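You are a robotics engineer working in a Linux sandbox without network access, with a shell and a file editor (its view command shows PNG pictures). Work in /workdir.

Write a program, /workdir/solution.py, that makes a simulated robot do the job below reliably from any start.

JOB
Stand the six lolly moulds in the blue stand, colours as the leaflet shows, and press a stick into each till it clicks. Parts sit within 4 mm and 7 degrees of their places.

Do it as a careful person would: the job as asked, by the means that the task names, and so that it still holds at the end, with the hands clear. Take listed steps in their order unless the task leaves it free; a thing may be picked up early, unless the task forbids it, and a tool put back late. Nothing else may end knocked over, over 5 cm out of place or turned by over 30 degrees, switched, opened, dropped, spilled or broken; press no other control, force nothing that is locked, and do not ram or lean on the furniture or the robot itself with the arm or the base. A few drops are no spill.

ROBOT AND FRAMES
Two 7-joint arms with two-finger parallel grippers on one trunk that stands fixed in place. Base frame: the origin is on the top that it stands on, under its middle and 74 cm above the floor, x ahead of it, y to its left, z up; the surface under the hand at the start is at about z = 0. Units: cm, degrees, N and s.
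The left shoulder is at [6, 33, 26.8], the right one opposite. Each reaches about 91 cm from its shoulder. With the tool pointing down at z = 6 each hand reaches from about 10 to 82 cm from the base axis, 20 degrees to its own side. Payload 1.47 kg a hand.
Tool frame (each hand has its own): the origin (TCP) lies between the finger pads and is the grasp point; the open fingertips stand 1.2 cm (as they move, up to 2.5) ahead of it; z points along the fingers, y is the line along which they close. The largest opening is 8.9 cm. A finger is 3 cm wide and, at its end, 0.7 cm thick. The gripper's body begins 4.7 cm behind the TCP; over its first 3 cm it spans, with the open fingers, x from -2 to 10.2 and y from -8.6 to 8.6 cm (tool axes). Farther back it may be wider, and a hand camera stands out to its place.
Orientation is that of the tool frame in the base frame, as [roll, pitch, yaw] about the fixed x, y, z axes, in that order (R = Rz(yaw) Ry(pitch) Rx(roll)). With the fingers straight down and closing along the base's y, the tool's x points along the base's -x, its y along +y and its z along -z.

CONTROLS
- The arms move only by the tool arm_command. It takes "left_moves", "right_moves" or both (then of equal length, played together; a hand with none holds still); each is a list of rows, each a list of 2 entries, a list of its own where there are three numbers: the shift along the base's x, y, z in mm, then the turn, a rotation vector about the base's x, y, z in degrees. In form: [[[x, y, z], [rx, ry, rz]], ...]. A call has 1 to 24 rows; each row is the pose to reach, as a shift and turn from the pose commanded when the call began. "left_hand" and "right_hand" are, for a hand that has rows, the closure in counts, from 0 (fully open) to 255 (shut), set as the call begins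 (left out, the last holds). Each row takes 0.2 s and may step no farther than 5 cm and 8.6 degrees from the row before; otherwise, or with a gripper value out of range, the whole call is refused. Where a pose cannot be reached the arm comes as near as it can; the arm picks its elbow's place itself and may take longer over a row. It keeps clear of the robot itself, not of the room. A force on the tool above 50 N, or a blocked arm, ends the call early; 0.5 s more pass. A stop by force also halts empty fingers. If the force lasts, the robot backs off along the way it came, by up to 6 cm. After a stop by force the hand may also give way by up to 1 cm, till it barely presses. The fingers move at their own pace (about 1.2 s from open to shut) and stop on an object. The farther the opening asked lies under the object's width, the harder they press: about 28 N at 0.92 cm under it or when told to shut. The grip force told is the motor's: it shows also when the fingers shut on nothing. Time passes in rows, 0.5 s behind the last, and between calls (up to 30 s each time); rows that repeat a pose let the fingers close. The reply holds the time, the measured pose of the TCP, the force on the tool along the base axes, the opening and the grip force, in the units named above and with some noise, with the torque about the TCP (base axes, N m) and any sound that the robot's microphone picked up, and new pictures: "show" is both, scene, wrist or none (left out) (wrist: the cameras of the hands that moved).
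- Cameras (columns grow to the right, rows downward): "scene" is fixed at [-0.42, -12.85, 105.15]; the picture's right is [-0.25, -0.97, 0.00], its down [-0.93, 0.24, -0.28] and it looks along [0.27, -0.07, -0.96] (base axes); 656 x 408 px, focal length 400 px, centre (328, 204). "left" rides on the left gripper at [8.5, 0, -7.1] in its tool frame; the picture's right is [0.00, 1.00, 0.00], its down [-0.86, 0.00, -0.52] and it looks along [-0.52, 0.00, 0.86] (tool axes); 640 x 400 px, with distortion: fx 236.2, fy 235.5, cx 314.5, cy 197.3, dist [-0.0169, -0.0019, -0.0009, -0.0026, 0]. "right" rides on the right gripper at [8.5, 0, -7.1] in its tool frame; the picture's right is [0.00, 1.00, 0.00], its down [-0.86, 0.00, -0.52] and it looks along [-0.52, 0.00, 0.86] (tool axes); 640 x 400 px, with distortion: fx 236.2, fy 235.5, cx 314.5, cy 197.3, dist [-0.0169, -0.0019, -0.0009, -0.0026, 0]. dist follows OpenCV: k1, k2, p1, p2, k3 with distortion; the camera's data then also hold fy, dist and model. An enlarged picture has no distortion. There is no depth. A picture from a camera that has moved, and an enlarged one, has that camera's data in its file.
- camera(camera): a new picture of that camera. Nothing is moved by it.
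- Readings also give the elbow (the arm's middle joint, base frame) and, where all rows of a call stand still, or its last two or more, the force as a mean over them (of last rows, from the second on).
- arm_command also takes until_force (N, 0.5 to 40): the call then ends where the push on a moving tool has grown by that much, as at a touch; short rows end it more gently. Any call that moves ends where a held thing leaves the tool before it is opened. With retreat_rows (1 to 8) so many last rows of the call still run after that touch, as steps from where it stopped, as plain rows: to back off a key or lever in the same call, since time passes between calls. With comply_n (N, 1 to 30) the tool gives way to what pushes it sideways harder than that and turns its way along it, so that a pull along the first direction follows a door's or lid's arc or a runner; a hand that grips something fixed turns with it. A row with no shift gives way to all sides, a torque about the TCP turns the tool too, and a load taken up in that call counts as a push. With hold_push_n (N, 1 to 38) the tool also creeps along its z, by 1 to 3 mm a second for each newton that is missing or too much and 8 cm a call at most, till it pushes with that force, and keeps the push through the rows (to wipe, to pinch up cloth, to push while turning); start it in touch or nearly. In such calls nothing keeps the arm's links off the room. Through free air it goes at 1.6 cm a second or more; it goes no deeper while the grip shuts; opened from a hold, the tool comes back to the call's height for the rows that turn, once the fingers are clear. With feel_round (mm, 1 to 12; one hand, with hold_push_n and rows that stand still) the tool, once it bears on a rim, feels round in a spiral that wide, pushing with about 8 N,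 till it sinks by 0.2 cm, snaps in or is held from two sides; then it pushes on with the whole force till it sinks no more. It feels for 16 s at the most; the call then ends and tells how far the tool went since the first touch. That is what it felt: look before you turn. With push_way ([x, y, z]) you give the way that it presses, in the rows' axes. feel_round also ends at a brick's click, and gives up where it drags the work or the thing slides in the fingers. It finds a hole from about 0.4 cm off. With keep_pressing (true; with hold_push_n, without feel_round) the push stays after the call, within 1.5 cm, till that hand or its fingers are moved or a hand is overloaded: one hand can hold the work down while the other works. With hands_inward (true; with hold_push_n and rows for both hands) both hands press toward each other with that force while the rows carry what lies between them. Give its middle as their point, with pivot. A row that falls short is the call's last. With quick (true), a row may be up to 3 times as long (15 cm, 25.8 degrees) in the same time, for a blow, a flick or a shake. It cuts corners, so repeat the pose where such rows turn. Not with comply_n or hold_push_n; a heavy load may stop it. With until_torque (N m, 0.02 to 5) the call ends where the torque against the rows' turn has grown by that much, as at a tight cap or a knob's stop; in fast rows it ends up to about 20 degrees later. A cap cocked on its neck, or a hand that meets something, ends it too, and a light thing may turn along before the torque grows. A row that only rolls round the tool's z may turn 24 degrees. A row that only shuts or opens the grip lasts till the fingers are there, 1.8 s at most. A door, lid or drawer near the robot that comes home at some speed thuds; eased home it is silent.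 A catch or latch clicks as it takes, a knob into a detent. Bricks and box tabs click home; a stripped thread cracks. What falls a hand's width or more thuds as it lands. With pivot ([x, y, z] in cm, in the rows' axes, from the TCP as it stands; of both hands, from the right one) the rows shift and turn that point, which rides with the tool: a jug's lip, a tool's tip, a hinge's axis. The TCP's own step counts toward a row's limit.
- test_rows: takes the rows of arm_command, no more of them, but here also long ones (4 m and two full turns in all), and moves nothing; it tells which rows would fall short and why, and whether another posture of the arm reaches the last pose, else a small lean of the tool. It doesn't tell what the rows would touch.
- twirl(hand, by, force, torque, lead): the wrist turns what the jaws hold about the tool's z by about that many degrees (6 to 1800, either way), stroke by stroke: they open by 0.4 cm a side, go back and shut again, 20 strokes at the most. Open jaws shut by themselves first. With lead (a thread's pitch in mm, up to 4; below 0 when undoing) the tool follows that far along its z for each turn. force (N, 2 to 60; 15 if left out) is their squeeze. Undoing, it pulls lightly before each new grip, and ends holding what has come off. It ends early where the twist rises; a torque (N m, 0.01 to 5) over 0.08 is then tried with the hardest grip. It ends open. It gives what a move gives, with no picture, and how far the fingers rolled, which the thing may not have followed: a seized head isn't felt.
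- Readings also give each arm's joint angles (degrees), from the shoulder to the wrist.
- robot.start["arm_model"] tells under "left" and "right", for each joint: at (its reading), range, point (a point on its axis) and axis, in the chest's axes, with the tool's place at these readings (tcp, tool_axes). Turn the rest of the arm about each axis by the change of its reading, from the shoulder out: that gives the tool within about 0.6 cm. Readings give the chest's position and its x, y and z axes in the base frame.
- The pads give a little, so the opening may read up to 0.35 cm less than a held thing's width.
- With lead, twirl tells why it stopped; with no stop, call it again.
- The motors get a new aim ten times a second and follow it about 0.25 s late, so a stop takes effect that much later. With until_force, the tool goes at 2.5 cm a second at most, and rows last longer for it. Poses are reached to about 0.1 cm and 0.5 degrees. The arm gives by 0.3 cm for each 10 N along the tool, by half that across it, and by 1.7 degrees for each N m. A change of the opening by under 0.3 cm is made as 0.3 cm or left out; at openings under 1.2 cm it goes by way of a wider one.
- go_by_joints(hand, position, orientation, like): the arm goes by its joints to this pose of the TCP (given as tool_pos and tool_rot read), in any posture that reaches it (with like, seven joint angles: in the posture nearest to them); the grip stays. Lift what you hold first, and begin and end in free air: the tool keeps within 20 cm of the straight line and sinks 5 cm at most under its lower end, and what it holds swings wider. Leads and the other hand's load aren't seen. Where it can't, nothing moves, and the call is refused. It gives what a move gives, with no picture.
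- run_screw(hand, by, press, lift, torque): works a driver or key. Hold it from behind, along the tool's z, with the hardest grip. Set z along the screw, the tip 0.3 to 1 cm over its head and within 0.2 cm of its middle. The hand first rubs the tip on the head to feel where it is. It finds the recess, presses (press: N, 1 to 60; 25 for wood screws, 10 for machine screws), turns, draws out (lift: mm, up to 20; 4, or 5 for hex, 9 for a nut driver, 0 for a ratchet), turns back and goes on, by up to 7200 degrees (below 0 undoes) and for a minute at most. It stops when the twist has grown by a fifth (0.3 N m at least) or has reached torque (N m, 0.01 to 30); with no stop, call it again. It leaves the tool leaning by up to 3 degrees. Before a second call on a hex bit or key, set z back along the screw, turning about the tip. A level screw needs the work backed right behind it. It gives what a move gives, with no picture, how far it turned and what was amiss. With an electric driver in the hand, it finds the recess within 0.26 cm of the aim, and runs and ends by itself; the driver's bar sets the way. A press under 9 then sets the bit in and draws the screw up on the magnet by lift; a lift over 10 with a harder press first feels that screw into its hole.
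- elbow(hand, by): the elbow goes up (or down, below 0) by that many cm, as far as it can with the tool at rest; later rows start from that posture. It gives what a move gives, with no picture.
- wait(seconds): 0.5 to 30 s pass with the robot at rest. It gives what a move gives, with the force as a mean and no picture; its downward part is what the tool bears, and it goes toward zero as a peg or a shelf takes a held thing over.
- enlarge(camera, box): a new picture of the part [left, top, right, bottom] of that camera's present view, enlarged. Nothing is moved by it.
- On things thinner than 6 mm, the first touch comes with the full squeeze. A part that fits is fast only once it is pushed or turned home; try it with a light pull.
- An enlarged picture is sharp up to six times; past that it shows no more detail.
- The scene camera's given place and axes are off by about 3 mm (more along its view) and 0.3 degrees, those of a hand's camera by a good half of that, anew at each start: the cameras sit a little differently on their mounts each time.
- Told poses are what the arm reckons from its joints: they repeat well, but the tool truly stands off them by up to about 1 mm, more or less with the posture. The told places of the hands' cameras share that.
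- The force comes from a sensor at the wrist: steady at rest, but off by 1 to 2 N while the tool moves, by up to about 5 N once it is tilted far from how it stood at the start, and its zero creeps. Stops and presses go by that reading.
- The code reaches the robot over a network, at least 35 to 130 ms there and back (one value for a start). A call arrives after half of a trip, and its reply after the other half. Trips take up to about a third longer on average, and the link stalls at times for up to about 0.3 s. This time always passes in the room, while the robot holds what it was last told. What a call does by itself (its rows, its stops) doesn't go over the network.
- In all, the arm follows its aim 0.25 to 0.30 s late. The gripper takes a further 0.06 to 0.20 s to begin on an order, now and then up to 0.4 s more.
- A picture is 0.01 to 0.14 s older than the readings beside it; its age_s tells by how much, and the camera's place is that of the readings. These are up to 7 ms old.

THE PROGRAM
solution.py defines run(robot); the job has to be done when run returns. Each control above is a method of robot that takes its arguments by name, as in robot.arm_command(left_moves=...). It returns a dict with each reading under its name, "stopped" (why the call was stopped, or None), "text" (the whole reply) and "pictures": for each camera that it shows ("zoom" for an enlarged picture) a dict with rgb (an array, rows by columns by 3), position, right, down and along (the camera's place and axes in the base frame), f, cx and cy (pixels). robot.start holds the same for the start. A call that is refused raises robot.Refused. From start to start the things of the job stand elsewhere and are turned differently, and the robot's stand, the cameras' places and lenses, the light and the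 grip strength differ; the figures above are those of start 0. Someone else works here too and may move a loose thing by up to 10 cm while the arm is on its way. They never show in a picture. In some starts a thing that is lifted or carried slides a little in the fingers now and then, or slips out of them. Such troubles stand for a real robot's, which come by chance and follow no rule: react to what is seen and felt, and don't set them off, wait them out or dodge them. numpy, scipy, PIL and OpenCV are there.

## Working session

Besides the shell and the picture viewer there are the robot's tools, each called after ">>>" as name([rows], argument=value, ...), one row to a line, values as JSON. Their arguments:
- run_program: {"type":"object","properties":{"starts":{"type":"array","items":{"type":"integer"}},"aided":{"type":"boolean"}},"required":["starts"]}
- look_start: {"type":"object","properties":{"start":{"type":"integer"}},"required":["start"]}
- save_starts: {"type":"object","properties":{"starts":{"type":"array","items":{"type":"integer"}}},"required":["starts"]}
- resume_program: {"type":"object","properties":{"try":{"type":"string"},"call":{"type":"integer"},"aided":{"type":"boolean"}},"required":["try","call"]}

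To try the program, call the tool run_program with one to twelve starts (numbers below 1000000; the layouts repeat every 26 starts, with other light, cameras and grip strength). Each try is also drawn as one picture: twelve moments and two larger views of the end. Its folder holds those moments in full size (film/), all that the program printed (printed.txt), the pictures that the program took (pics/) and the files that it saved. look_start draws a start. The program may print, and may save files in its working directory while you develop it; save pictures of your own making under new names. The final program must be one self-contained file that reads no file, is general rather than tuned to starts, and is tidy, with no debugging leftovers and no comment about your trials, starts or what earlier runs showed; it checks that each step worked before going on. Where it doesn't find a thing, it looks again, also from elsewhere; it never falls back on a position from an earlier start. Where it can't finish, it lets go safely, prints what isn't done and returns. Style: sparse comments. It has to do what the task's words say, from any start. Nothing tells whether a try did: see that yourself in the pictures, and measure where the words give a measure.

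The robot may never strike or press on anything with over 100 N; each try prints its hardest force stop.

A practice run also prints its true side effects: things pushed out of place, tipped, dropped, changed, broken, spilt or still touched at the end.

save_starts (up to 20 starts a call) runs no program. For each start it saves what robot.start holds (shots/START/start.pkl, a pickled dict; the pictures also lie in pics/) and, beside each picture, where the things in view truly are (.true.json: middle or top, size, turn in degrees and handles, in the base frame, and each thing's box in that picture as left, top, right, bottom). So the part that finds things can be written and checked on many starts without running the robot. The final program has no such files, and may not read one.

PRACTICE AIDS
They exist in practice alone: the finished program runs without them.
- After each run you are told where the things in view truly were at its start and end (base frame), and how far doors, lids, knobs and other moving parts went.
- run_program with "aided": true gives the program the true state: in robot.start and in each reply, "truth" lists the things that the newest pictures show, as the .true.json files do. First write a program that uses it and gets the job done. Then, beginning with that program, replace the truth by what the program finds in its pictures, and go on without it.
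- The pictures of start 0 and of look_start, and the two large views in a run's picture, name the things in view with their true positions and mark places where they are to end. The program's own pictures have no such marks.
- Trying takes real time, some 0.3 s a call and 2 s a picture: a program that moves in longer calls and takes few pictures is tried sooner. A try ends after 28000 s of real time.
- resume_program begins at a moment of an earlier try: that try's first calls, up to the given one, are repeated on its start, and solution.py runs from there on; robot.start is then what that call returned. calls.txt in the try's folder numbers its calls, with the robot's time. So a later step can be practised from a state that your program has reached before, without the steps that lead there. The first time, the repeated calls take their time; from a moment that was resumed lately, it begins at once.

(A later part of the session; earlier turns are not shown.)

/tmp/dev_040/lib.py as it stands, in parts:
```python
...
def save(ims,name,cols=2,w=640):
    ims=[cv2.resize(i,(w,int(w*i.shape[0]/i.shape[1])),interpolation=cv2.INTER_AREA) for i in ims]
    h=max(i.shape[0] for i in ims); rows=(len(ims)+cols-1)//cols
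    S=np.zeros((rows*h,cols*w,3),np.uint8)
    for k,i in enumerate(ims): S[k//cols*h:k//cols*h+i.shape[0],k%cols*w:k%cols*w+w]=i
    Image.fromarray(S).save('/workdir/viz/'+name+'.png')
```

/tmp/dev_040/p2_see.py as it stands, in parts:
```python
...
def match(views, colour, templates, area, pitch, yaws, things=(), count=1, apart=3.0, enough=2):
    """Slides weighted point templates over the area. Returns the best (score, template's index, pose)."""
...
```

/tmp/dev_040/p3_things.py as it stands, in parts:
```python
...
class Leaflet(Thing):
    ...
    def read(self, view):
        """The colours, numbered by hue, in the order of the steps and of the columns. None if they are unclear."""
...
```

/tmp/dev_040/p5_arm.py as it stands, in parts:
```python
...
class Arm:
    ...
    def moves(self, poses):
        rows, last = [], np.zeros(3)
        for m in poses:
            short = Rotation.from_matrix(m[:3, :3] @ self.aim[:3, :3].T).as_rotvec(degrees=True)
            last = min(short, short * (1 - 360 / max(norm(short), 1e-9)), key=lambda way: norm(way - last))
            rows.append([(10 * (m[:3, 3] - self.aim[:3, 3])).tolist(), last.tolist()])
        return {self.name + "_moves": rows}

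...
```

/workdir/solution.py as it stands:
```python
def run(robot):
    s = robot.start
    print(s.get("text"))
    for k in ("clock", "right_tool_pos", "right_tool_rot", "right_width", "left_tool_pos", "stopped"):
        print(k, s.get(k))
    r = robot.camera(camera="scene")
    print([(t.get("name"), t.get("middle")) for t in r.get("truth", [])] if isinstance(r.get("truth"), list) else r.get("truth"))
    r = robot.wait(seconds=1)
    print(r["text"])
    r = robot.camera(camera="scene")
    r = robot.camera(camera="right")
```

>>> resume_program(try="041_start401", call=355, aided=true)

```text
start 401: the program ran to its end; ended at 726 s after 4 calls; force stops 0; side effects: lolly stick6 on the floor; picture: runs/042_start401/film.png
truly, at the start (base frame, cm): lolly stand middle [35.3, -30.6, 1.8], turned 6.0 degrees; carrot lolly mould middle [43.8, -1.9, 4.5], turned -84.0 degrees; mango lolly mould middle [42.0, -8.3, 4.5], turned -140.0 degrees; berry lolly mould middle [40.6, 7.1, 4.5], turned -67.0 degrees; carrot lolly mould middle [22.9, -7.9, 4.0], turned -100.0 degrees; mango lolly mould middle [20.0, 7.0, 4.0], turned 84.0 degrees; berry lolly mould middle [31.2, -1.1, 4.5], turned -92.0 degrees; lolly stick middle [38.0, -50.9, 2.6], turned -128.0 degrees; lolly stick middle [41.8, -57.4, 6.0], turned -84.0 degrees; lolly stick middle [42.5, -64.9, 6.0], turned -84.0 degrees; lolly stick middle [22.9, -50.1, 1.8], turned 84.0 degrees; lolly stick middle [35.5, -60.7, 2.6], turned -11.0 degrees; lolly stick middle [36.3, -67.3, 2.5], turned -59.0 degrees; white stick tray middle [36.8, -57.9, 3.1], turned -84.0 degrees; white mould tray middle [36.2, -1.2, 0.7], turned -92.0 degrees; smoothie lollies leaflet middle [61.2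, -25.9, 13.3], turned -87.0 degrees
truly, at the end (base frame, cm): lolly stand middle [35.3, -30.6, 1.8], turned 6.0 degrees; carrot lolly mould middle [42.8, -33.5, 4.8], turned -174.0 degrees; mango lolly mould middle [34.9, -27.0, 4.8], turned -174.0 degrees; berry lolly mould middle [28.4, -34.9, 4.8], turned 6.0 degrees; carrot lolly mould middle [42.0, -26.3, 4.8], turned -175.0 degrees; mango lolly mould middle [35.7, -34.3, 4.8], turned 6.0 degrees; berry lolly mould middle [27.7, -27.7, 4.8], turned -174.0 degrees; lolly stick middle [38.0, -50.9, 2.6], turned -128.0 degrees; lolly stick middle [42.8, -33.5, 7.9], turned 6.0 degrees; lolly stick middle [35.7, -34.3, 7.9], turned 6.0 degrees; lolly stick middle [28.4, -34.9, 7.9], turned 6.0 degrees; lolly stick middle [42.0, -26.3, 7.9], turned 5.0 degrees; white mould tray middle [36.2, -1.2, 0.7], turned -92.0 degrees; smoothie lollies leaflet middle [61.2, -25.9, 13.3], turned -87.0 degrees
clock: 723.8
left_tool_pos: [25.92, 42.3, 39.03]
left_tool_rot: [180.0, 0.1, 25.0]
left_contact_force: [0.2, -0.1, -0.4]
left_ft_torque: [0.02, 0.04, 0.04]
left_width: 3.81
left_finger_force: 0.0
left_joint angles: [-2.5, -49.2, -11.3, 127.8, -8.7, 100.8, 13.5]
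left_elbow: [-12.8, 33.21, 49.81]
right_tool_pos: [33.26, -4.5, 26.76]
right_tool_rot: [167.8, 52.9, -90.1]
right_contact_force: [0.0, 0.1, 0.5]
right_ft_torque: [-0.06, 0.0, 0.0]
right_width: 0.0
right_finger_force: 22.6
right_joint angles: [-10.7, -24.5, 26.6, 143.6, 67.4, 77.9, 69.6]
right_elbow: [-1.3, -29.21, 55.4]
right joints allow a turn about the tool's z of: [110.0, -250.0]
chest position: [0.01, -0.0, 26.78]
chest axes: [[1.0, 0.0, 0.0], [0.0, 1.0, 0.0], [0.0, 0.0, 1.0]]
heard: thud
stopped in row 11 (right hand): the held thing left the tool; the commanded pose is now the measured one
clock 723.8
right_tool_pos [33.26, -4.5, 26.76]
right_tool_rot [167.8, 52.9, -90.1]
right_width 0.0
left_tool_pos [25.92, 42.3, 39.03]
stopped stopped in row 11 (right hand): the held thing left the tool; the commanded pose is now the measured one
[('lolly stand', None), ('carrot lolly mould', None), ('mango lolly mould', None), ('berry lolly mould', None), ('carrot lolly mould', None), ('mango lolly mould', None), ('berry lolly mould', None), ('lolly stick', None), ('lolly stick', None), ('lolly stick', None), ('lolly stick', None), ('lolly stick', None), ('lolly stick', None), ('white mould tray', None), ('smoothie lollies leaflet', None)]
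clock: 725.6
left_tool_pos: [25.92, 42.3, 39.03]
left_tool_rot: [180.0, 0.1, 25.0]
left_contact_force: [0.1, -0.2, -0.3]
left_mean force: [0.15, -0.05, -0.21]
left_ft_torque: [0.02, 0.02, 0.04]
left_width: 3.81
left_finger_force: 0.1
left_joint angles: [-2.5, -49.2, -11.3, 127.8, -8.7, 100.7, 13.5]
left_elbow: [-12.8, 33.21, 49.81]
right_tool_pos: [33.26, -4.51, 26.75]
right_tool_rot: [167.9, 52.9, -90.0]
right_contact_force: [0.1, -0.2, 0.4]
right_mean force: [0.12, -0.11, 0.54]
right_ft_torque: [-0.03, 0.02, 0.01]
right_width: 0.0
right_finger_force: 23.6
right_joint angles: [-10.6, -24.5, 26.6, 143.6, 67.4, 77.9, 69.5]
right_elbow: [-1.3, -29.21, 55.4]
chest position: [0.01, -0.0, 26.78]
chest axes: [[1.0, 0.0, 0.0], [0.0, 1.0, 0.0], [0.0, 0.0, 1.0]]
heard: thud
```

```bash
cd /workdir && cp /tmp/final_041.py solution.py; ls runs/042_start401/pics runs/042_start401/film; python3 - <<'E'
import glob
from PIL import Image, ImageDraw
fs=sorted(glob.glob('/workdir/runs/042_start401/pics/*.png'))[-6:]
W=Image.new('RGB',(1312,1224))
for i,f in enumerate(fs):
    im=Image.open(f).convert('RGB'); ImageDraw.Draw(im).text((4,4),f.split('/')[-1],fill=(255,0,0)); W.paste(im,((i%2)*656,(i//2)*408))
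W.save('/tmp/m401.png')
E
```

```text
runs/042_start401/film:
00_0s.png
01_28s.png
02_73s.png
03_113s.png
04_145s.png
05_184s.png
06_260s.png
07_325s.png
08_407s.png
09_507s.png
10_705s.png
11_726s.png

runs/042_start401/pics:
403_scene.json
403_scene.png
405_scene.json
405_scene.png
406_right.json
406_right.png
```

View /tmp/m401.png

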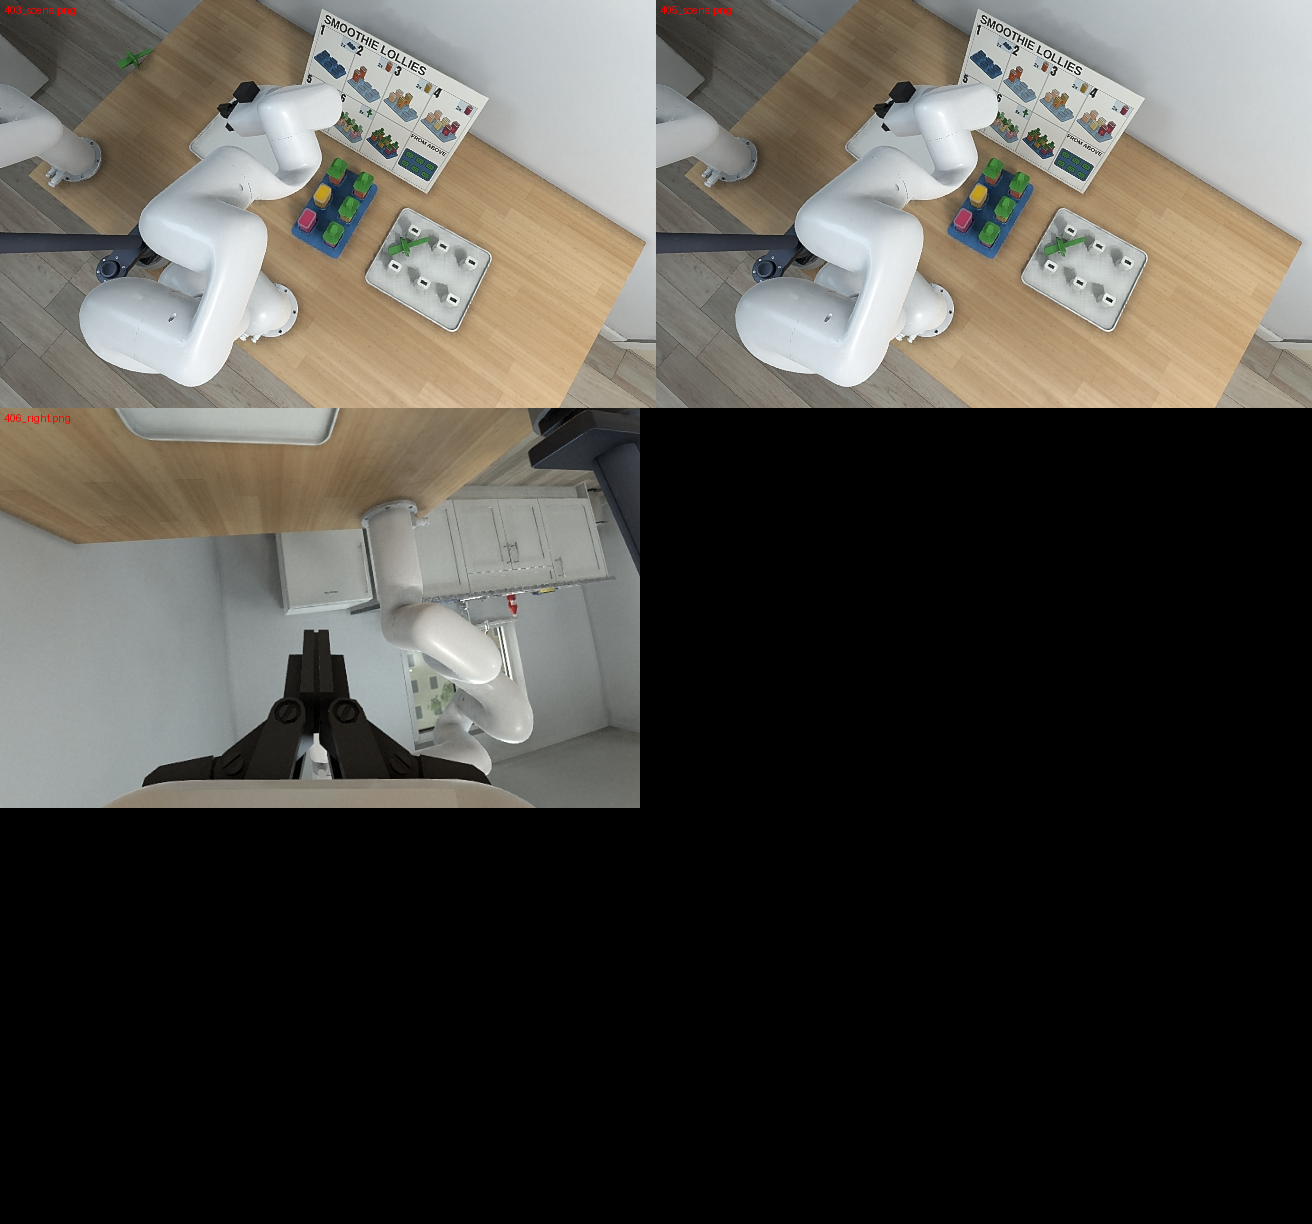

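```bash
cd /workdir && ls runs | sed 's/_start.*//' | uniq -c | tr '\n' ' '; echo; cat dev/debug.py; grep -l "left the hand" runs/*/printed.txt | tr '\n' ' '
```

```text
      1 002       2 004       1 005       1 006       1 007       2 008      12 009      11 010       1 011       1 012       1 013       1 014       1 015       4 016       2 017       3 018       8 019       6 020       6 021       1 022       1 023       6 024      12 025       6 026      12 027      12 028       1 029      12 035      12 036      12 037       1 038       4 039       8 040      12 041       1 042 


# ---- development logging
import pickle as _pk, time as _tm, traceback as _tb
np.set_printoptions(precision=2, suppress=True, linewidth=200)

_LOG, _M = [], []
def _f(m): return '(%.2f %.2f %.2f y%.0f t%.1f)' % (*m[:3, 3], heading(m[:3, 0]), tilt(m))
def _wrap(owner, name, after):
    get, put = (owner.get, owner.__setitem__) if isinstance(owner, dict) else (lambda n: getattr(owner, n), lambda n, v: setattr(owner, n, v))
    fn = get(name)
    def w(*a, **k):
        r = fn(*a, **k); after(r, *a, **k); return r
    put(name, w)
class _Spy:
    def __init__(s, r): s.r, s.n, s.start, s.Refused, s.truth, s.pics = r, 0, r.start, r.Refused, [], 0
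    def __getattr__(s, name):
        def call(**k):
            if s.n > 1400: raise RuntimeError('too many calls')
            r = getattr(s.r, name)(**k); s.n += 1
            if name == 'enlarge': s.truth = r.get('truth', []); s.pics += 1
            if name == 'test_rows' and 'short' in r['text']: print('   #%d' % s.n, re.sub(r'(, \d+)+ ', '.. ', r['text'])[:130]); _M.append('#%d %s %s' % (s.n, r['text'], np.array(list(k.values())[0]).round().tolist()))
            if name == 'go_by_joints': h = k['hand']; _M.append('#%d elbow %s %s j%s like %s from %s clock %s %s' % (s.n, h, r[h + '_tool_pos'], [round(a) for a in r[h + '_joint angles']], np.round(k['like']), np.round(k['position'], 2), r['clock'], r['stopped']))
            if name == 'arm_command':
                h = 'left' if 'left_moves' in k else 'right'
                _M.append('#%d %s %d %s %s j%s el%s w%s F%s' % (s.n, h, len(k[h + '_moves']), r[h + '_tool_pos'], r[h + '_tool_rot'], [round(a) for a in r[h + '_joint angles']], [round(a) for a in r[h + '_elbow']], r[h + '_width'], r[h + '_contact_force']))
                heard = [l for l in r['text'].splitlines() if l.startswith('heard')]
                if r['stopped'] or heard: print("   #%d" % s.n, h, "uf", k.get("until_force"), re.sub(r"stopped in |\(.*?\)|the force on the tool changed.*|the commanded.*", "", str(r["stopped"]))[:60], heard, r[h + '_tool_pos'], r[h + '_contact_force'], 'w', r[h + '_width'])
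            return r
        return call
def _true(part):
    c = apply(part.pose, (0, 0, -.85) if isinstance(part, Stick) else (0, 0, 4))
    T = [t for t in _S.truth if t['name'].endswith('lolly ' + part.name)]
    if not T: return ''
    t = min(T, key=lambda t: norm(c - t['centre'])); return 'err %s t%.1f' % (c - t['centre'], tilt(part.pose) - t['tilt'])
def _look(v, arm, *a):
    _LOG.append(dict(n=_S.n, pic=dict(rgb=np.uint8(np.minimum(v.rgb, 255)), f=v.focal, cx=v.centre[0] + .5, cy=v.centre[1] + .5, position=v.eye, right=v.axes[:, 0], down=v.axes[:, 1], along=v.axes[:, 2]),
                     tool=v.tool, width=arm.width, hand=arm.name, truth=_S.truth, things=[(type(t).__name__, t.pose.copy()) for t in _J.scene.things()],
                     arms=[(a.tool, a.width, a.part and type(a.part).__name__, a.in_hand) for a in _J.arms]))
_wrap(Arm, 'look', _look)
_Q = []
_wrap(globals(), 'refine', lambda r, t, *a, **k: _Q.append('%s%.2f' % (type(t).__name__[:2], r)))
def _q():
    s = ' '.join(_Q[-6:]); _Q.clear(); return s
_wrap(Scene, 'find_parts', lambda r, s, kind, v, area: (_Q.clear(), print('#%d found' % _S.n, kind.name, area, *['\n     %s s%.1f q%.2f %s' % (_f(p.pose), p.support, p.agreement, p.shade or '') for p in s.loose[kind]])))
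_wrap(Scene, 'follow_part', lambda r, s, p, v, g: print('#%d follow' % _S.n, p.name, r, _f(p.pose), _true(p), 'sup %.1f left %.1f' % (s.evidence(type(p), [v], p).support(p), s.evidence(type(p), [v]).left_over(Region(p.middle, 11, 7))), _q()))
_wrap(Scene, 'follow_stand', lambda r, s, *a: print('#%d stand' % _S.n, r, _f(s.stand.pose), _q()))
_wrap(Job, 'fit_held', lambda r, j, arm, *a: print('#%d held' % _S.n, arm.name, arm.grasp.site, 'd', (arm.in_hand @ arm.grasp.settled)[:3, 3], Rotation.from_matrix((arm.in_hand @ arm.grasp.settled)[:3, :3]).as_rotvec(degrees=True).round(1), _true(arm.part), len(_Q), _q()))
_wrap(Job, 'close_on', lambda r, j, arm, p, g, b: print('#%d closed' % _S.n, arm.name, g.site, g.width, 'open %.1f' % g.opening, 'cost %.2f' % g.cost, 'room %.2f' % j.room(p, g, j.obstacles(p)), 'w', arm.width, _f(arm.tool), 'j', arm.joints.astype(int).tolist()))
_wrap(Job, 'aim_at', lambda r, j, arm, k: print('#%d aim' % _S.n, k, _f(r), _q()))
_wrap(Job, 'do_step', lambda r, j, kind, k: print('#%d ======== done' % _S.n, kind.name, k, k in j.scene.done[kind], 'clock', j.arms[0].readings['clock']))
_wrap(Scene, 'seen_in_seat', lambda r, s, kind, k, *a: print('#%d seat' % _S.n, kind.name, k, r and (inv(s.seat(kind, k)) @ r.pose)[:3, 3], r and _true(r), _q()))
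_wrap(Arm, 'calibrate', lambda r, a, v: print('calibration', a.name, *a.calibration))
_wrap(Scene, 'unseat', lambda r, s, k, f: print('#%d UNSEAT' % _S.n, k))
_wrap(Job, 'put_down', lambda r, j, a: print('#%d PUT' % _S.n, _f(a.tool)))
_init = Job.__init__
def _i(j, robot):
    global _J; _J = j; _init(j, robot)
Job.__init__ = _i
_run = run
def run(robot):
    global _S; _S = _Spy(robot); t = _tm.process_time()
    import io, contextlib
    out = io.StringIO()
    with contextlib.redirect_stdout(out):
        try: _run(_S)
        except Exception: print('CRASH', _tb.format_exc())
    open('log.txt', 'w').write(out.getvalue()); open('moves.txt', 'w').write('\n'.join(_M))
    print(*[l[:70] for l in out.getvalue().splitlines() if l.startswith(('Setb', 'A stick', 'Not', 'CRASH'))][:6], 'cpu %.0f pics %d' % (_tm.process_time() - t, _S.pics), sep='\n')
    for l in _LOG: l['pic']['rgb'] = cv2.imencode('.jpg', l['pic']['rgb'][..., ::-1], [cv2.IMWRITE_JPEG_QUALITY, 98, cv2.IMWRITE_JPEG_SAMPLING_FACTOR, cv2.IMWRITE_JPEG_SAMPLING_FACTOR_444])[1]
    _pk.dump(_LOG, open('log.pkl', 'wb'))
runs/016_start3/printed.txt runs/019_start15/printed.txt runs/019_start20/printed.txt runs/019_start27/printed.txt runs/019_start32/printed.txt runs/020_start1/printed.txt runs/020_start20/printed.txt runs/021_start10/printed.txt runs/021_start5/printed.txt runs/021_start6/printed.txt runs/021_start7/printed.txt runs/021_start9/printed.txt runs/025_start36/printed.txt runs/025_start38/printed.txt runs/025_start43/printed.txt runs/025_start44/printed.txt runs/026_start53/printed.txt runs/026_start55/printed.txt runs/026_start57/printed.txt runs/026_start69/printed.txt runs/027_start51/printed.txt runs/027_start54/printed.txt runs/027_start65/printed.txt runs/027_start82/printed.txt runs/027_start83/printed.txt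 runs/028_start112/printed.txt runs/028_start117/printed.txt runs/028_start118/printed.txt runs/028_start119/printed.txt runs/028_start123/printed.txt runs/035_start116/printed.txt runs/035_start201/printed.txt runs/035_start237/printed.txt runs/035_start245/printed.txt runs/035_start250/printed.txt runs/035_start292/printed.txt runs/036_start300/printed.txt runs/036_start305/printed.txt runs/036_start307/printed.txt runs/036_start308/printed.txt runs/036_start309/printed.txt runs/037_start313/printed.txt runs/037_start315/printed.txt runs/037_start317/printed.txt runs/037_start320/printed.txt runs/038_start315/printed.txt runs/039_start306/printed.txt runs/039_start315/printed.txt runs/039_start46/printed.txt runs/040_start46/printed.txt runs/041_start401/printed.txt runs/041_start402/printed.txt runs/041_start405/printed.txt runs/041_start407/printed.txt runs/041_start409/printed.txt runs/041_start411/printed.txt 
```

```bash
cd /workdir && cat dev/p3_things.py | sed -n 1,215p
```

```text
# ---------------------------------------------------------------- the things

def slab(length, width, low, high, x=0.0, y=0.0):
    return x - length / 2, x + length / 2, y - width / 2, y + width / 2, low, high


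def ring(length, width, z, pitch):
    return along_loop(outline(length, width, 0.01, z), pitch)[0]


@cache
def skin(boxes, pitch):
    """Points on the surface of the union of the boxes."""
    points = np.vstack([lattice(box, pitch) for box in boxes])
    limits, exposed = np.array(boxes), np.zeros(len(points), bool)
    for nudge in np.vstack([np.eye(3), -np.eye(3)]) * 0.01:
        p = (points + nudge)[:, None]
        exposed |= ~((p >= limits[:, ::2] - 1e-6) & (p <= limits[:, 1::2] + 1e-6)).all(2).any(1)
    return points[exposed]


class Thing:
    """Boxes give its bulk, loops its sharp edges and hulls the convex parts of its outline."""

    boxes, loops, hulls = [], [], []
    outlined = None
    pitch = 0.5

    def __init__(self, place):
        self.pose = place

    @property
    def cloud(self):
        return apply(self.pose, skin(tuple(map(tuple, self.boxes)), self.pitch))

    @property
    def middle(self):
        return apply(self.pose, (np.min(self.boxes, 0)[::2] + np.max(self.boxes, 0)[1::2]) / 2)

    def distance(self, points):
        local, boxes = apply(inv(self.pose), points)[:, None], np.array(self.boxes)
        beyond = np.maximum(boxes[:, ::2] - local, local - boxes[:, 1::2])
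        return (norm(np.maximum(beyond, 0), axis=2) + np.minimum(beyond.max(2), 0)).min(1)

    def hides(self, eye, points, slack):
        back = inv(self.pose)
        eye, rays = apply(back, eye), np.float32((points - eye) @ back[:3, :3].T).T + np.float32(1e-7)
        end = 1 - slack / norm(rays, axis=0)
        hidden = np.zeros(len(points), bool)
        for box in self.boxes:
            low, high = (np.float32(np.array(box[k::2]) - eye)[:, None] / rays for k in (0, 1))
            enter, leave = np.minimum(low, high).max(0), np.maximum(low, high).min(0)
            hidden |= (enter < leave) & (enter < end) & (enter > 0)
        return hidden

    def solids(self):
        return [apply(self.pose, h) for h in self.hulls or map(corners, self.boxes)]

    def contours(self, view):
        """Points on its outline, and their directions."""
        return contour(view, [apply(self.pose, h) for h in self.hulls])

    def creases(self, view):
        return [along_loop(apply(self.pose, loop), self.pitch) for loop in self.loops]


def contour(view, hulls, common=False):
    """The outline of all the hulls together, or of the part of the picture that they have in common."""
    rims = [h[cv2.convexHull(np.float32(view.project(h)), returnPoints=False)[:, 0]] for h in hulls]
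    found = []
    for rim in rims:
        points, ways = along_loop(rim, 0.3)
        keep = np.ones(len(points), bool)
        for other in rims:
            if other is not rim:
                keep &= within(view.project(other), view.project(points)) == common
        found.append((points[keep], ways[keep]))
    return found


def within(polygon, uv):
    sides = np.roll(polygon, -1, 0) - polygon
    offset = uv[:, None] - polygon
    return (sides[:, 0] * offset[..., 1] - sides[:, 1] * offset[..., 0] >= -norm(sides, axis=1)).all(1)


class Hand(Thing):
    pitch = 0.8

    def __init__(self, place, width, parts=None):
        super().__init__(place)
        half = hand_boxes(round(width, 1))[:parts]
        self.boxes = [*half, *half[:, [0, 1, 3, 2, 4, 5]] * (1, 1, -1, -1, 1, 1)]


class Region(Thing):
    def __init__(self, middle, size, height):
        super().__init__(shift(*middle[:2]))
        self.boxes = [slab(size, size, 0, height)]


class OpenFingers(Thing):
    hulls = [corners(box) * (1, side, 1) for side in (1, -1)
             for box in ((-1.5, 1.5, 4.45, 5.2, -2.7, 1.12), (-0.8, 0.8, 5.0, 5.77, -2.7, 0.25))]
    outlined = "dark"


class Trunk(Thing):
    boxes = [slab(10, 10, 0, 4.2), (-12, 6.4, -3.2, 3.2, 4, 9.5), (-5, 0, -2, 2, 9, 60)]
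    boxes += [slab(12, 12, 0, 34, 6, y) for y in (33, -33)]
    pitch = 1.0


class Leaflet(Thing):
    """A card that leans back, with y pointing away from the reader."""

    colour = "cool"
    face = shift(y=-9.88) @ turn("x", 60.2)
    boxes = [(-21.7, 21.7, 0.573 * z - 10.3, 9.7, z, z + 2.1) for z in np.arange(13) * 2.1]
    pitch = 1.2
    drawn = [(-21, 21, 0.6, 30.6), (-20, 20, 1.3, 27.5), (-10, 10, 1.3, 14.4), (0, 10, 14.4, 27.5),
             (10.6, 19.6, 4.1, 9.8)]
    loops = list(apply(face, [corners((*d, 0, 0))[[0, 2, 6, 4]] for d in drawn]))
    template = contrast(apply(face, np.vstack([lattice((-18, -12.5, 18.8, 20.4, 0, 0), 1.1),
                                               lattice((11.5, 18.5, 5, 9, 0, 0), 2.2)])),
                        apply(face, np.vstack([lattice((-19, -11, 15.5, 23.5, 0, 0), 8),
                                               lattice((11, 19, 2, 11.5, 0, 0), 10),
                                               lattice((-16, 16, 29, 29, 0, 0), 8)])))
    step_icons = [slab(4.4, 4.4, 0, 0, x, 25.9) for x in (-1.5, 8.6, 18.6)]
    finished = (0, 10, 3.5, 11, 0, 0)

    def fillings(self, view, window):
        """The x and the hue of each spot in the window that has the colour of a filling."""
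        spots = lattice(window, 0.2)
        points = apply(self.pose @ self.face, spots)
        filled = view.sees(points) & (view.at(view.maps["vivid"], points) > 1.5)
        return spots[filled, 0], heading(view.at(view.chroma, points)[filled].T)

    def read(self, view):
        """The colours, numbered by hue, in the order of the steps and of the columns. None if they are unclear."""
        icons = [self.fillings(view, window)[1] for window in self.step_icons]
        if min(map(len, icons)) < 15:
            return None
        hues = np.array([np.median(icon) for icon in icons])
        xs, shades = self.fillings(view, self.finished)
        columns = [xs[np.abs(shades - own) < 10] for own in np.sort(hues)]
        if min(map(len, columns)) < 10:
            return None
        middles = np.array([np.median(column) for column in columns])
        if np.diff(np.sort(middles)).min() < 1.2:
            return None
        return hues.argsort().argsort().tolist(), middles.argsort().tolist()


class Wall(Thing):
    """The room behind the leaflet, which the arms keep out of."""

    depth = 10
    boxes = [(-75, 75, depth, depth, 0, 66)]
    pitch = 3.0


class Stand(Thing):
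    colour = "blue"
    seats = [shift(x, y, 0.8) for y in (3.6, -3.6) for x in (-7.2, 0, 7.2)]
    boxes = [slab(22.4, 14, 0, 0.5)] + [slab(5.1, 3.8, 0.5, 3.6, *s[:2, 3]) for s in seats]
    loops = [outline(22.4, 14, 1.4, 0.4)] + [outline(*size, 3.6) + (*s[:2, 3], 0) for s in seats
                                            for size in ((5.15, 3.85, 0.7), (4.65, 3.35, 0.5))]
    template = contrast(np.vstack([lattice(slab(20.4, 12, 0, 0), 3), ring(18.6, 10.2, 3, 3)]), ring(25.4, 17, 0, 2))


class Tray(Thing):
    colour = "pale"
    boxes = [slab(0.6, 22, 0, 1.3, x=x) for x in (-12.2, 12.2)] + [slab(25, 0.6, 0, 1.3, y=y) for y in (-10.7, 10.7)]
    loops = [outline(25, 22, 1.2, 1.2)]
    template = contrast(ring(22.6, 19.6, 1, 1.5), ring(27.4, 24.4, 1, 1.5))
    posts = []

    def floor(self, points):
        return 0.5 * (np.abs(apply(inv(self.pose), points)[:, :2]) < (12.5, 11)).all(1)


class StickTray(Tray):
    posts = [(x, y) for x in (-7.5, 0, 7.5) for y in (5, -5)]
    boxes = Tray.boxes + [slab(*size, 0.5, 6.2, *p) for p in posts for size in ((2.8, 1.5), (2.2, 2.1))]
    loops = Tray.loops + [outline(*size, 6.2) + (*p, 0) for p in posts for size in ((2.8, 2.1, 0.5), (1.5, 0.85, 0.05))]


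@dataclass(eq=False)
class Grasp:
    pose: np.ndarray  # the tool in the part's frame, before the fingers close
    settled: np.ndarray  # the same once the pads have squared the part up
    site: str
    width: float
    opening: float
    cost: float
    square: bool = True


class Part(Thing):
    """A thing to be put in place, where its z points up.

    Grasps at the "top" are fit for that. Those at its other sites serve to hand it over.
    Each of its entries is a shift along the tool's x, and how far short of its seat it may then stop.
    """

    pitch = 0.35
    spread = (0.7, 0.7, 0.7, 15, 15, 15)
    support = np.inf

    @property
    def lowest(self):
        return np.vstack(self.solids())[:, 2].min()
```

```bash
cd /workdir && cat > dev/drops.py <<'E'
import glob,re,os,numpy as np
from scipy.spatial.transform import Rotation as R
for d in sorted(glob.glob('runs/02[5-8]_*')+glob.glob('runs/03[589]_*')):
    if not os.path.exists(d+'/log.txt'): continue
    L=open(d+'/log.txt').read().splitlines(); M=open(d+'/moves.txt').read().splitlines()
    known={'mould':[],'stick':[]}; site=None; pend=None; i=0
    while i<len(L):
        l=L[i]
        m=re.match(r'#(\d+) closed (\w+) (\w+) ([\d.]+)',l)
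        if m: site=(m[3],m[4])
        m=re.match(r'#(\d+) follow (\w+)',l)
        if m: kind=m[2]
        m=re.match(r'\s+#(\d+) (\w+) uf (\S+) (.*left the tool)',l)
        if m:
            mv=[x for x in M if x.startswith('#%s '%m[1])][0]
            v=re.findall(r'\[([^\]]*)\]',mv); pos=np.array(eval(v[0])); rot=R.from_euler('xyz',eval(v[1]),degrees=True).as_matrix()
            pend=(m[1],m[2],kind,site,pos,rot[:,2],m[4][:8],[k for k in known[kind]]); n=0
        m=re.match(r'#(\d+) found (\w+)',l)
        if m:
            ps=[]
            while i+1<len(L) and L[i+1].startswith('     ('):
                i+=1; ps.append(np.array(list(map(float,L[i].strip()[1:].split()[:3]))))
            if pend and pend[2]==m[2]:
                new=[p for p in ps if all(np.linalg.norm(p-q)>1.5 for q in pend[7])]
                if new:
                    p=min(new,key=lambda p:np.linalg.norm(p[:2]-pend[4][:2])); dd=p[:2]-pend[4][:2]
                    print(d[5:],pend[0],pend[1][0],pend[2],pend[3],pend[6],'at',pend[4].round(),'z',pend[5].round(1),'went',dd.round(),'%.0f'%np.linalg.norm(dd)); pend=None
            known[m[2]]=known[m[2]]+ps
        i+=1
    if pend: print(d[5:],pend[0],pend[2],pend[3],'at',pend[4].round(),'not refound')
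E
python3 dev/drops.py; sed -n 215,400p dev/p3_things.py
```

```text
025_start36 134 r mould ('top', '3.1') row 2 :  at [ 34. -10.  19.] z [ 0. -0. -1.] went [4. 1.] 4
025_start38 296 l stick ('top', '2.2') row 13 : at [37. -9. 24.] z [-0.2 -0.7 -0.7] went [ 5. 18.] 19
025_start43 127 r mould ('top', '3.1') row 5 :  at [32. -6. 19.] z [-0.  0. -1.] went [-1.  2.] 2
025_start44 114 r mould ('top', '3.1') row 10 : at [27.  3. 19.] z [-0.  0. -1.] went [ 4. -0.] 4
025_start44 359 l stick ('top', '1.2') row 14 : at [ 43. -10.  30.] z [-0.1 -0.5 -0.8] went [-0. 19.] 19
026_start53 97 r mould ('top', '3.1') row 10 : at [37.  5. 18.] z [ 0. -0. -1.] went [  8. -28.] 29
026_start53 353 l stick ('blade', '0.3') row 7 :  at [32.  3. 12.] z [-0.2 -0.9 -0.5] went [  6. -21.] 22
026_start53 774 r mould ('top', '3.1') row 15 : at [35. -3. 20.] z [-0.  0. -1.] went [-9. 24.] 26
026_start53 1270 r stick ('flange', '5.0') row 10 : at [ 37. -64.  15.] z [ 0.1  0.  -1. ] went [-1.  2.] 2
026_start55 161 l mould ('top', '4.4') row 16 : at [19. -0. 22.] z [ 0.  0. -1.] went [2. 1.] 2
026_start55 1004 r stick ('flange', '5.0') row 13 : at [ 28. -49.  23.] z [ 0.3  0.3 -0.9] went [ -8. -17.] 19
026_start57 235 r mould ('top', '3.1') row 11 : at [ 43. -20.  22.] z [ 0.  -0.1 -1. ] went [ 2. 10.] 10
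026_start57 522 r mould ('top', '3.1') row 8 :  at [ 40. -28.  17.] z [ 0.  0. -1.] went [-0. -1.] 1
026_start69 211 r mould ('top', '3.1') row 10 : at [44. -9. 19.] z [ 0. -0. -1.] went [-2.  2.] 3
026_start69 265 r mould ('top', '3.1') row 21 : at [ 43. -28.  20.] z [-0. -0. -1.] went [0. 3.] 3
026_start69 463 r stick ('handle', '2.2') row 18 : at [25.  5. 24.] z [ 0.  0. -1.] went [11. -6.] 12
026_start69 724 l stick ('top', '2.2') row 8 :  at [33. -1. 28.] z [-0.3 -0.8 -0.6] went [-4. 27.] 27
027_start51 200 r stick ('flange', '5.0') row 15 : at [ 27. -28.  19.] z [ 0.   0.5 -0.9] went [ 7. 13.] 14
027_start51 238 r stick ('blade', '1.15') row 11 : at [21.  8. 18.] z [-0.1 -0.1 -1. ] went [ 6. -4.] 7
027_start51 409 l stick ('top', '1.2') row 15 : at [40. -7. 28.] z [-0.2 -0.3 -0.9] went [4. 3.] 5
027_start51 463 l stick ('top', '1.2') row 17 : at [ 39. -17.  29.] z [-0.1 -0.3 -0.9] went [8. 2.] 9
027_start54 177 r stick ('top', '1.2') row 13 : at [ 33. -22.  16.] z [ 0.  0. -1.] went [0. 0.] 0
027_start65 119 l mould ('top', '4.4') row 12 : at [32.  5. 22.] z [-0.1  0.4 -0.9] went [-5.  9.] 10
027_start65 325 r stick ('blade', '1.15') row 9 :  at [ 45. -33.  14.] z [-0.  0. -1.] went [-3.  3.] 4
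027_start82 113 l mould ('top', '3.1') row 10 : at [18. -1. 19.] z [ 0. -0. -1.] went [-0. -3.] 3
027_start82 331 l stick ('top', '1.2') row 19 : at [ 28. -15.  24.] z [-0.  0. -1.] went [-13.  22.] 26
027_start83 416 l stick ('blade', '0.3') row 14 : at [40.  2. 12.] z [-0.  -0.7 -0.7] went [  1. -20.] 20
035_start116 425 r stick ('blade', '1.15') row 4 :  at [32. -4. 14.] z [-0.   0.7 -0.7] went [ 4. -6.] 7
035_start116 532 l stick ('flange', '5.0') row 21 : at [37.  2. 12.] z [-0.1 -0.9 -0.5] went [13. -5.] 14
035_start201 198 l stick ('top', '1.2') row 7 :  at [36. -3. 25.] z [-0.1 -0.7 -0.7] went [-1.  3.] 3
035_start237 153 r mould ('top', '3.1') row 5 :  at [46. -0. 20.] z [ 0. -0. -1.] went [-2.  1.] 2
035_start245 229 r stick ('top', '1.2') row 4 :  at [33. -4. 19.] z [-0.3  0.7 -0.6] went [-0. -8.] 8
035_start250 102 l mould ('top', '3.1') row 4 :  at [ 42. -12.  19.] z [ 0.  0. -1.] went [1. 5.] 5
035_start292 351 l stick ('top', '1.2') row 13 : at [ 40. -16.  29.] z [-0.3 -0.6 -0.7] went [ 2. -1.] 2
038_start315 422 r stick ('flange', '5.0') row 7 :  at [ 26. -53.  23.] z [ 0.2  0.3 -0.9] went [-15. -29.] 33
039_start306 131 r mould ('top', '3.1') row 12 : at [ 41. -16.  20.] z [-0.  0. -1.] went [0. 5.] 5
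039_start315 97 l mould ('top', '3.1') row 10 : at [29. -6. 19.] z [-0. -0. -1.] went [-1.  1.] 1
039_start46 130 r mould ('top', '3.1') row 10 : at [42.  5. 18.] z [ 0.  0. -1.] went [-3.  1.] 3
039_start46 360 r stick ('top', '1.2') row 5 :  at [ 38. -55.  22.] z [-0. -0. -1.] went [ 2. -4.] 5
        return np.vstack(self.solids())[:, 2].min()

    def twins(self):
        """Other poses in which it would look much the same."""
        return []

    @staticmethod
    def stands_from(grasp):
        """Whether a hand that holds it so can stand it on the table."""
        return False

    @classmethod
    def resting(cls, leans, spins, heights):
        turns = [turn("x", lean) @ turn("z", spin) for lean in leans for spin in (spins if lean % 180 else (0,))]
        return [shift(z=z - apply(m, np.vstack(cls.hulls))[:, 2].min()) @ m for m in turns for z in heights]

    @classmethod
    def side_grasps(cls):
        own = cls(np.eye(4)).cloud
        for site, place, width, half_x, half_z, cost in cls.sites:
            patch = lattice((-half_x, half_x, 0, 0, -half_z, half_z), 0.4)
            tip, shut = fingertip(width), hand_boxes(width + 0.5)
            for angle, depth, aside in itertools.product(range(0, 360, 15), cls.depths, cls.asides):
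                m = turn("y", angle) @ shift(aside, 0, depth - tip)
                local = apply(inv(m), patch)
                bite = np.minimum(1.5 - np.abs(local[:, 0]), tip - local[:, 2]).max()
                m = place @ m
                if bite < 0.55 or clearance(m, shut, own) < 0.2:
                    continue
                for askew, play in ((0, 1.7), (0, 1.0)) + ((20, 1.7), (-20, 1.7)) * (cost < 0.3):
                    if clearance(turn("z", askew) @ m, hand_boxes(width + play), own) > 0.2:
                        total = cost + max(1.2 - bite, 0) + 0.2 * abs(aside) + 0.3 * max(0.5 - depth, 0)
                        total += abs(askew) / 30 + (1.7 - play) / 2
                        yield Grasp(turn("z", askew) @ m, m, site, width, width + play, total, not askew)

    @classmethod
    @cache
    def grasps(cls):
        return [replace(g, pose=g.pose @ m, settled=g.settled @ m)
                for g in (*cls.top_grasps(), *cls.side_grasps()) for m in (np.eye(4), HALF_TURN)]


class Mould(Part):
    """Its origin is under its foot. The filling shows through the wall and through the opening."""

    name, colour, outlined, opacity = "mould", "fruit", "vivid", 0.15
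    boxes = [slab(4.4, 2.4, 5.5, 8), slab(3.7, 3.1, 5.5, 8), slab(4.1, 2.8, 0, 5.5)]
    hulls = [loft((3.8, 2.5, 0.5, 0.15), (4.3, 3.0, 0.6, 7.05))]
    window = [outline(3.75, 2.45, 0.35, z) for z in (7.35, 8)]
    core = np.vstack([lattice(slab(2.6, 1.4, 6.3, 6.3), 0.7), lattice(slab(2, 1, 1.8, 4.8), 1.5)])
    elbow_room, least_support = 2.6, 3.0
    seat, depth, pinch = np.eye(4), 6.0, 0.5
    entries = [(0, 0.3), (0, 0.3), (0.2, 0.3), (-0.2, 0.3)]
    sides = [(-70, 22), (0, 0), (70, 22)]
    # name, a frame with the closing line as y, width, half sizes of the patch, cost
    sites = [("body", flat(0, 0, yaw, z), width + z / 13, half, 0.6, 0.28 + abs(z - 3.6) / 6)
             for yaw, width, half in ((0, 2.65, 1.7), (90, 3.95, 1.1)) for z in (1.8, 3.6, 5.4)]
    depths, asides = (-1.0, -0.2, 0.5, 1.0), (0,)

    @property
    def upright(self):
        return tilt(self.pose) < 5

    @property
    def spread(self):
        return (0.7, 0.7, 0.3, 0.3, 0.3, 20) if self.upright else Part.spread

    def twins(self):
        turns = [] if self.upright else [turn("x", 180), turn("z", 90), turn("x", 180) @ turn("z", 90)]
        return [Mould(self.pose @ shift(z=3.6) @ m @ shift(z=-3.6)) for m in turns]

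    @staticmethod
    def stands_from(grasp):
        return grasp.site == "top"

    def hue(self, views):
        z = 7.3 if tilt(self.pose) < 45 else 4
        return hue(views, apply(self.pose, lattice(slab(1.6, 0.8, z, z), 0.4)))

    def contours(self, view):
        return super().contours(view) + contour(view, [apply(self.pose, w) for w in self.window], common=True)

    @classmethod
    def attitudes(cls):
        return [cls.resting([0], [0], [0.4]), cls.resting((25, 50, 70, 88, 102), (0, 90), [0.4])]

    @classmethod
    def perches(cls):
        return [cls.resting([0], [0], (3.7, 8.8)),
                cls.resting(range(15, 121, 15), (0, 45, 90, 135), (0.6, 2.1, 3.7, 6, 8.8)),
                cls.resting((140, 160, 180), (0, 90), (0.6, 3.7))]

    @staticmethod
    def top_grasps():
        for (yaw, width), lean, aside, high, play in itertools.product(
                ((0, 3.1), (90, 4.4)), (0, 12, -12, 22, -22), (0, 0.7, -0.7), (0, 0.9, 1.8), (1.8, 1.0)):
            m = turn("z", yaw) @ shift(aside, 0, 6.0 + high) @ turn("y", lean) @ shift(z=1.2) @ DOWN
            cost = yaw / 200 + abs(lean) / 30 + abs(aside) + 0.5 * high + (1.8 - play) / 2
            yield Grasp(m, m, "top", width, width + play, cost)


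class Stick(Part):
    """Its origin is under the flange, with z towards the handle."""

    name, colour, outlined, opacity = "stick", "green", "green", 0.7
    boxes = [slab(2.2, 1.2, 1.8, 4.25), slab(1.8, 1.2, 0.4, 1.8), slab(5, 2.7, 0, 0.4), slab(4, 3.7, 0, 0.4),
             slab(3.6, 2.3, -0.7, 0), slab(1.15, 0.3, -5.95, -0.7)]
    hulls = [loft((1.6, 1.2, 0.3, 0.4), (2.2, 1.2, 0.3, 3.4), (1.8, 1.15, 0.3, 4.2)),
             loft((5, 3.7, 0.8, 0), (5, 3.7, 0.8, 0.4)),
             loft((3.6, 2.3, 0.35, 0), (3.6, 2.3, 0.35, -0.35), (3.25, 1.95, 0.3, -0.7)),
             loft((1.15, 0.3, 0.02, -0.7), (1.15, 0.3, 0.02, -5.5), (0.7, 0.3, 0.02, -5.95))]
    core = np.vstack([lattice(slab(1, 0, 1.2, 3.8), 1), ring(4.2, 2.9, 0.1, 1), lattice(slab(0, 0, -5.4, -0.5), 0.5)])
    elbow_room, least_support = 1.5, 4.0
    seat, depth, pinch = shift(z=7.95), 6.0, OPEN
    # By its outline a held stick seems a little further from the camera than it is.
    entries = [(-0.1, 0.35), (-0.25, 0.35), (0.1, 0.35), (-0.1, 0.7)]
    sides = [(-120, 26), (0, 0), (0, 26), (120, 26)]
    sites = [("handle", shift(z=2.9), 1.2, 0.6, 0.8, 0.0), ("handle", flat(0, 0, 90, 3.3), 2.2, 0.3, 0.2, 0.2),
             ("flange", shift(z=0.2), 3.7, 1.5, 0.1, 0.4), ("flange", flat(0, 0, 90, 0.2), 5.0, 0.9, 0.1, 0.4),
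             ("blade", shift(z=-3.8), 0.3, 0.4, 1.2, 0.0), ("blade", flat(0, 0, 90, -3.8), 1.15, 0.1, 1.2, 0.8),
             ("rim", shift(z=-0.15) @ turn("x", 90), 1.08, 2.2, 1.7, 2.0)]
    depths, asides = (-1.1, -0.2, 0.5, 1.0, 1.7), (0, 0.9, -0.9, 1.7, -1.7)

    def creases(self, view):
        """The ends of the handle's top, which show how far off a stick is that the camera's own hand holds."""
        points, ways = along_loop(outline(1.8, 1.15, 0.3, 4.2), 0.12)
        ends = (np.abs(ways[:, 1]) > 0.9) & (6 < apply(inv(self.pose), view.eye)[2] < 14)
        return [(apply(self.pose, points[ends]), ways[ends] @ self.pose[:3, :3].T)]

    @classmethod
    def attitudes(cls):
        return [[shift(z=6.9)] + cls.resting((30, 50, 61, 72, 81, 90, 100, 109, 118), (0, 45, 90, 135), (0.25, 1.1))]

    @classmethod
    def perches(cls):
        return [cls.resting(range(0, 181, 20), (0, 60, 120), np.arange(0.6, 10, 1.1))]

    @staticmethod
    def top_grasps():
        for (yaw, width), lean, high in itertools.product(((0, 1.2), (90, 2.2)), (0, 12, -12, 22, -22), (0, 0.8)):
            m = turn("z", yaw) @ shift(z=1.9 + abs(lean) / 45 + high) @ turn("y", lean) @ shift(z=1.3) @ DOWN
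            yield Grasp(m, m, "top", width, width + 1.6, yaw / 150 + abs(lean) / 20 + high)
```

View /workdir/runs/041_start403/film.png

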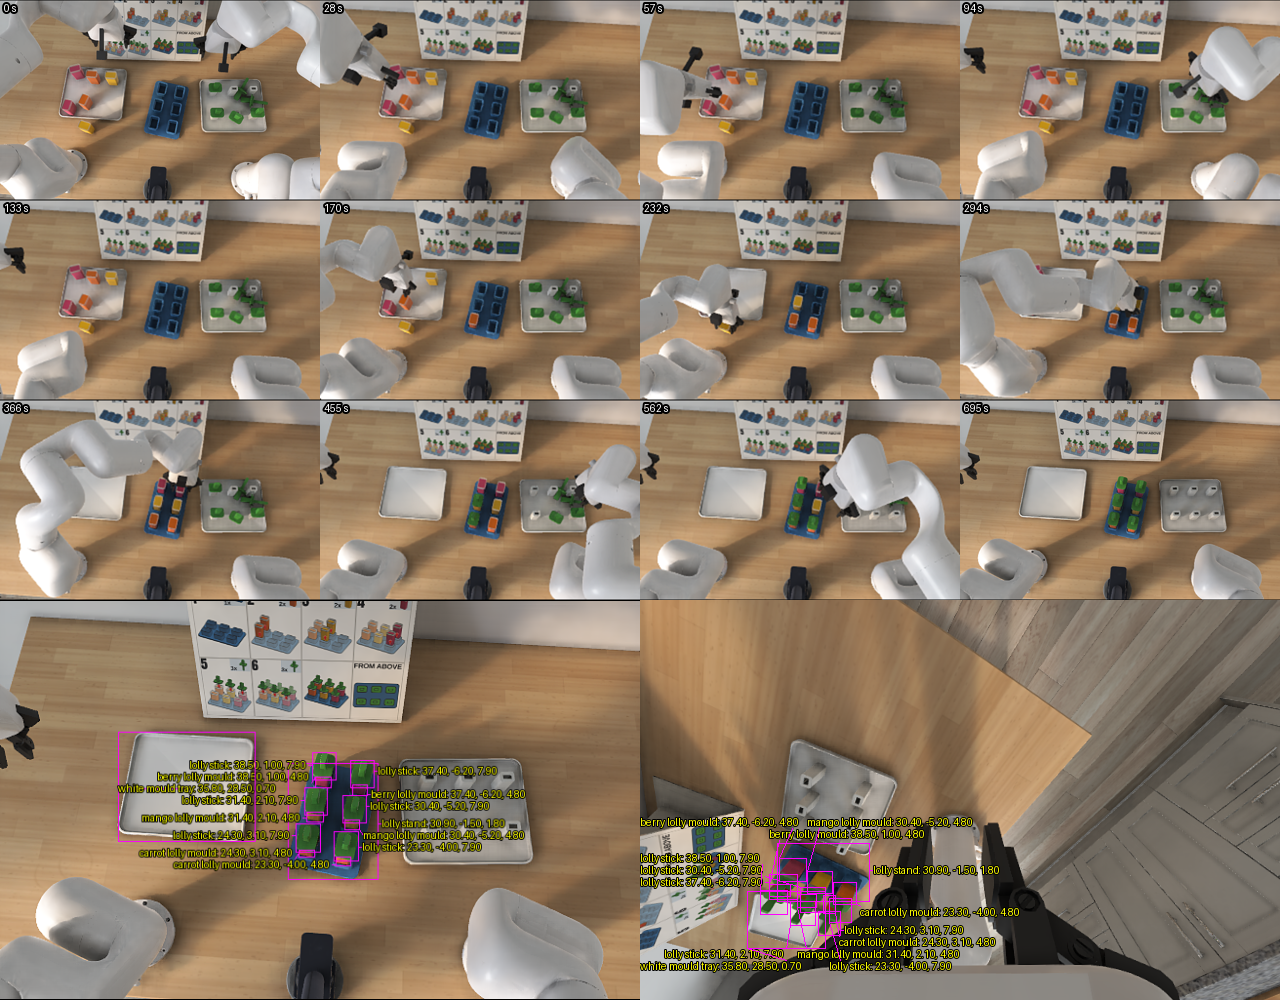

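```bash
cd /workdir && cmp solution.py /tmp/final_041.py && python3 - <<'E'
import json,glob
from PIL import Image, ImageDraw
fs=sorted((int(f.split('/')[-1].split('_')[0]),f) for f in glob.glob('/workdir/runs/041_start403/pics/*_zoom.json'))
print(len(fs))
sel=fs[-42:]
W=Image.new('RGB',(7*228,6*150))
for i,(n,f) in enumerate(sel):
    im=Image.open(f.replace('.json','.png')).convert('RGB'); im.thumbnail((228,150)); ImageDraw.Draw(im).text((4,4),str(n),fill=(255,0,0)); W.paste(im,((i%7)*228,(i//7)*150))
W.save('/tmp/m403.png')
E
grep -n "def seen_in_seat" -A32 dev/p4_scene.py
```

```text
74
105:    def seen_in_seat(self, kind, k, view, cover=()):
106-        """The part that the view shows in seat k, or None."""
107-        part = kind(self.seat(kind, k))
108-        things = [t for t in self.things() if gap(t.pose, part.pose) > 0.5] + list(cover)
109-        agreement = refine(part, [view], things, (0.15, 0.15, 0.1, 1, 1, 3), (0.3, 0.2, 0.1, 0.07))
110-        return part if agreement > 0.2 and self.sits(part, k) else None
111-
112-    def spots(self, kind, views):
113-        """Places where wide views show the colour of this kind of part."""
114-        blobs = [contrast(lattice(slab(1, 1, z, z + 1), 0.5), []) for z in (1.5, 6.5)]
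115-        found = match(views, kind.colour, blobs, TABLE, 0.6, [0], self.fixed + self.seated(), count=12)
116-        return [place[:3, 3] for score, _, place in found if score > 0.3]
117-
118-    def find_parts(self, kind, views, area):
119-        """Lists the loose parts of this kind in the area anew."""
120-        def inside(part):
121-            return area[0] < part.pose[0, 3] < area[1] and area[2] < part.pose[1, 3] < area[3]
122-
123-        self.loose[kind] = [part for part in self.loose[kind] if not inside(part)]
124-        evidence = self.evidence(kind, views)
125-        families = [self.guess(kind, views, area, attitudes) for attitudes in kind.attitudes()]
126-        families[0] += [kind(m) for m in self.niches(kind)]
127-        if evidence.left_over(Region(self.stand.middle, 22, 9)) > 3 and (self.done[Mould] or self.hues is not None):
128-            families += [self.guess(kind, views, around(self.stand.cloud, 3), perches) for perches in kind.perches()]
129-        found = explain(evidence, [list(filter(inside, f)) for f in families], self.missing(kind), self.things())
130-        for part in found:
131-            part.shade = part.hue(views) if kind is Mould else None
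132-        self.loose[kind] += found
133-
134-    def guess(self, kind, views, area, attitudes):
135-        """Rough poses that fit the colour in the views, several for each place."""
136-        templates = [contrast(apply(m, kind.core), []) for m in attitudes]
137-        hits = match(views, kind.colour, templates, area, 0.45, range(0, 360, 10), self.cover(), count=8, apart=2.5)
```

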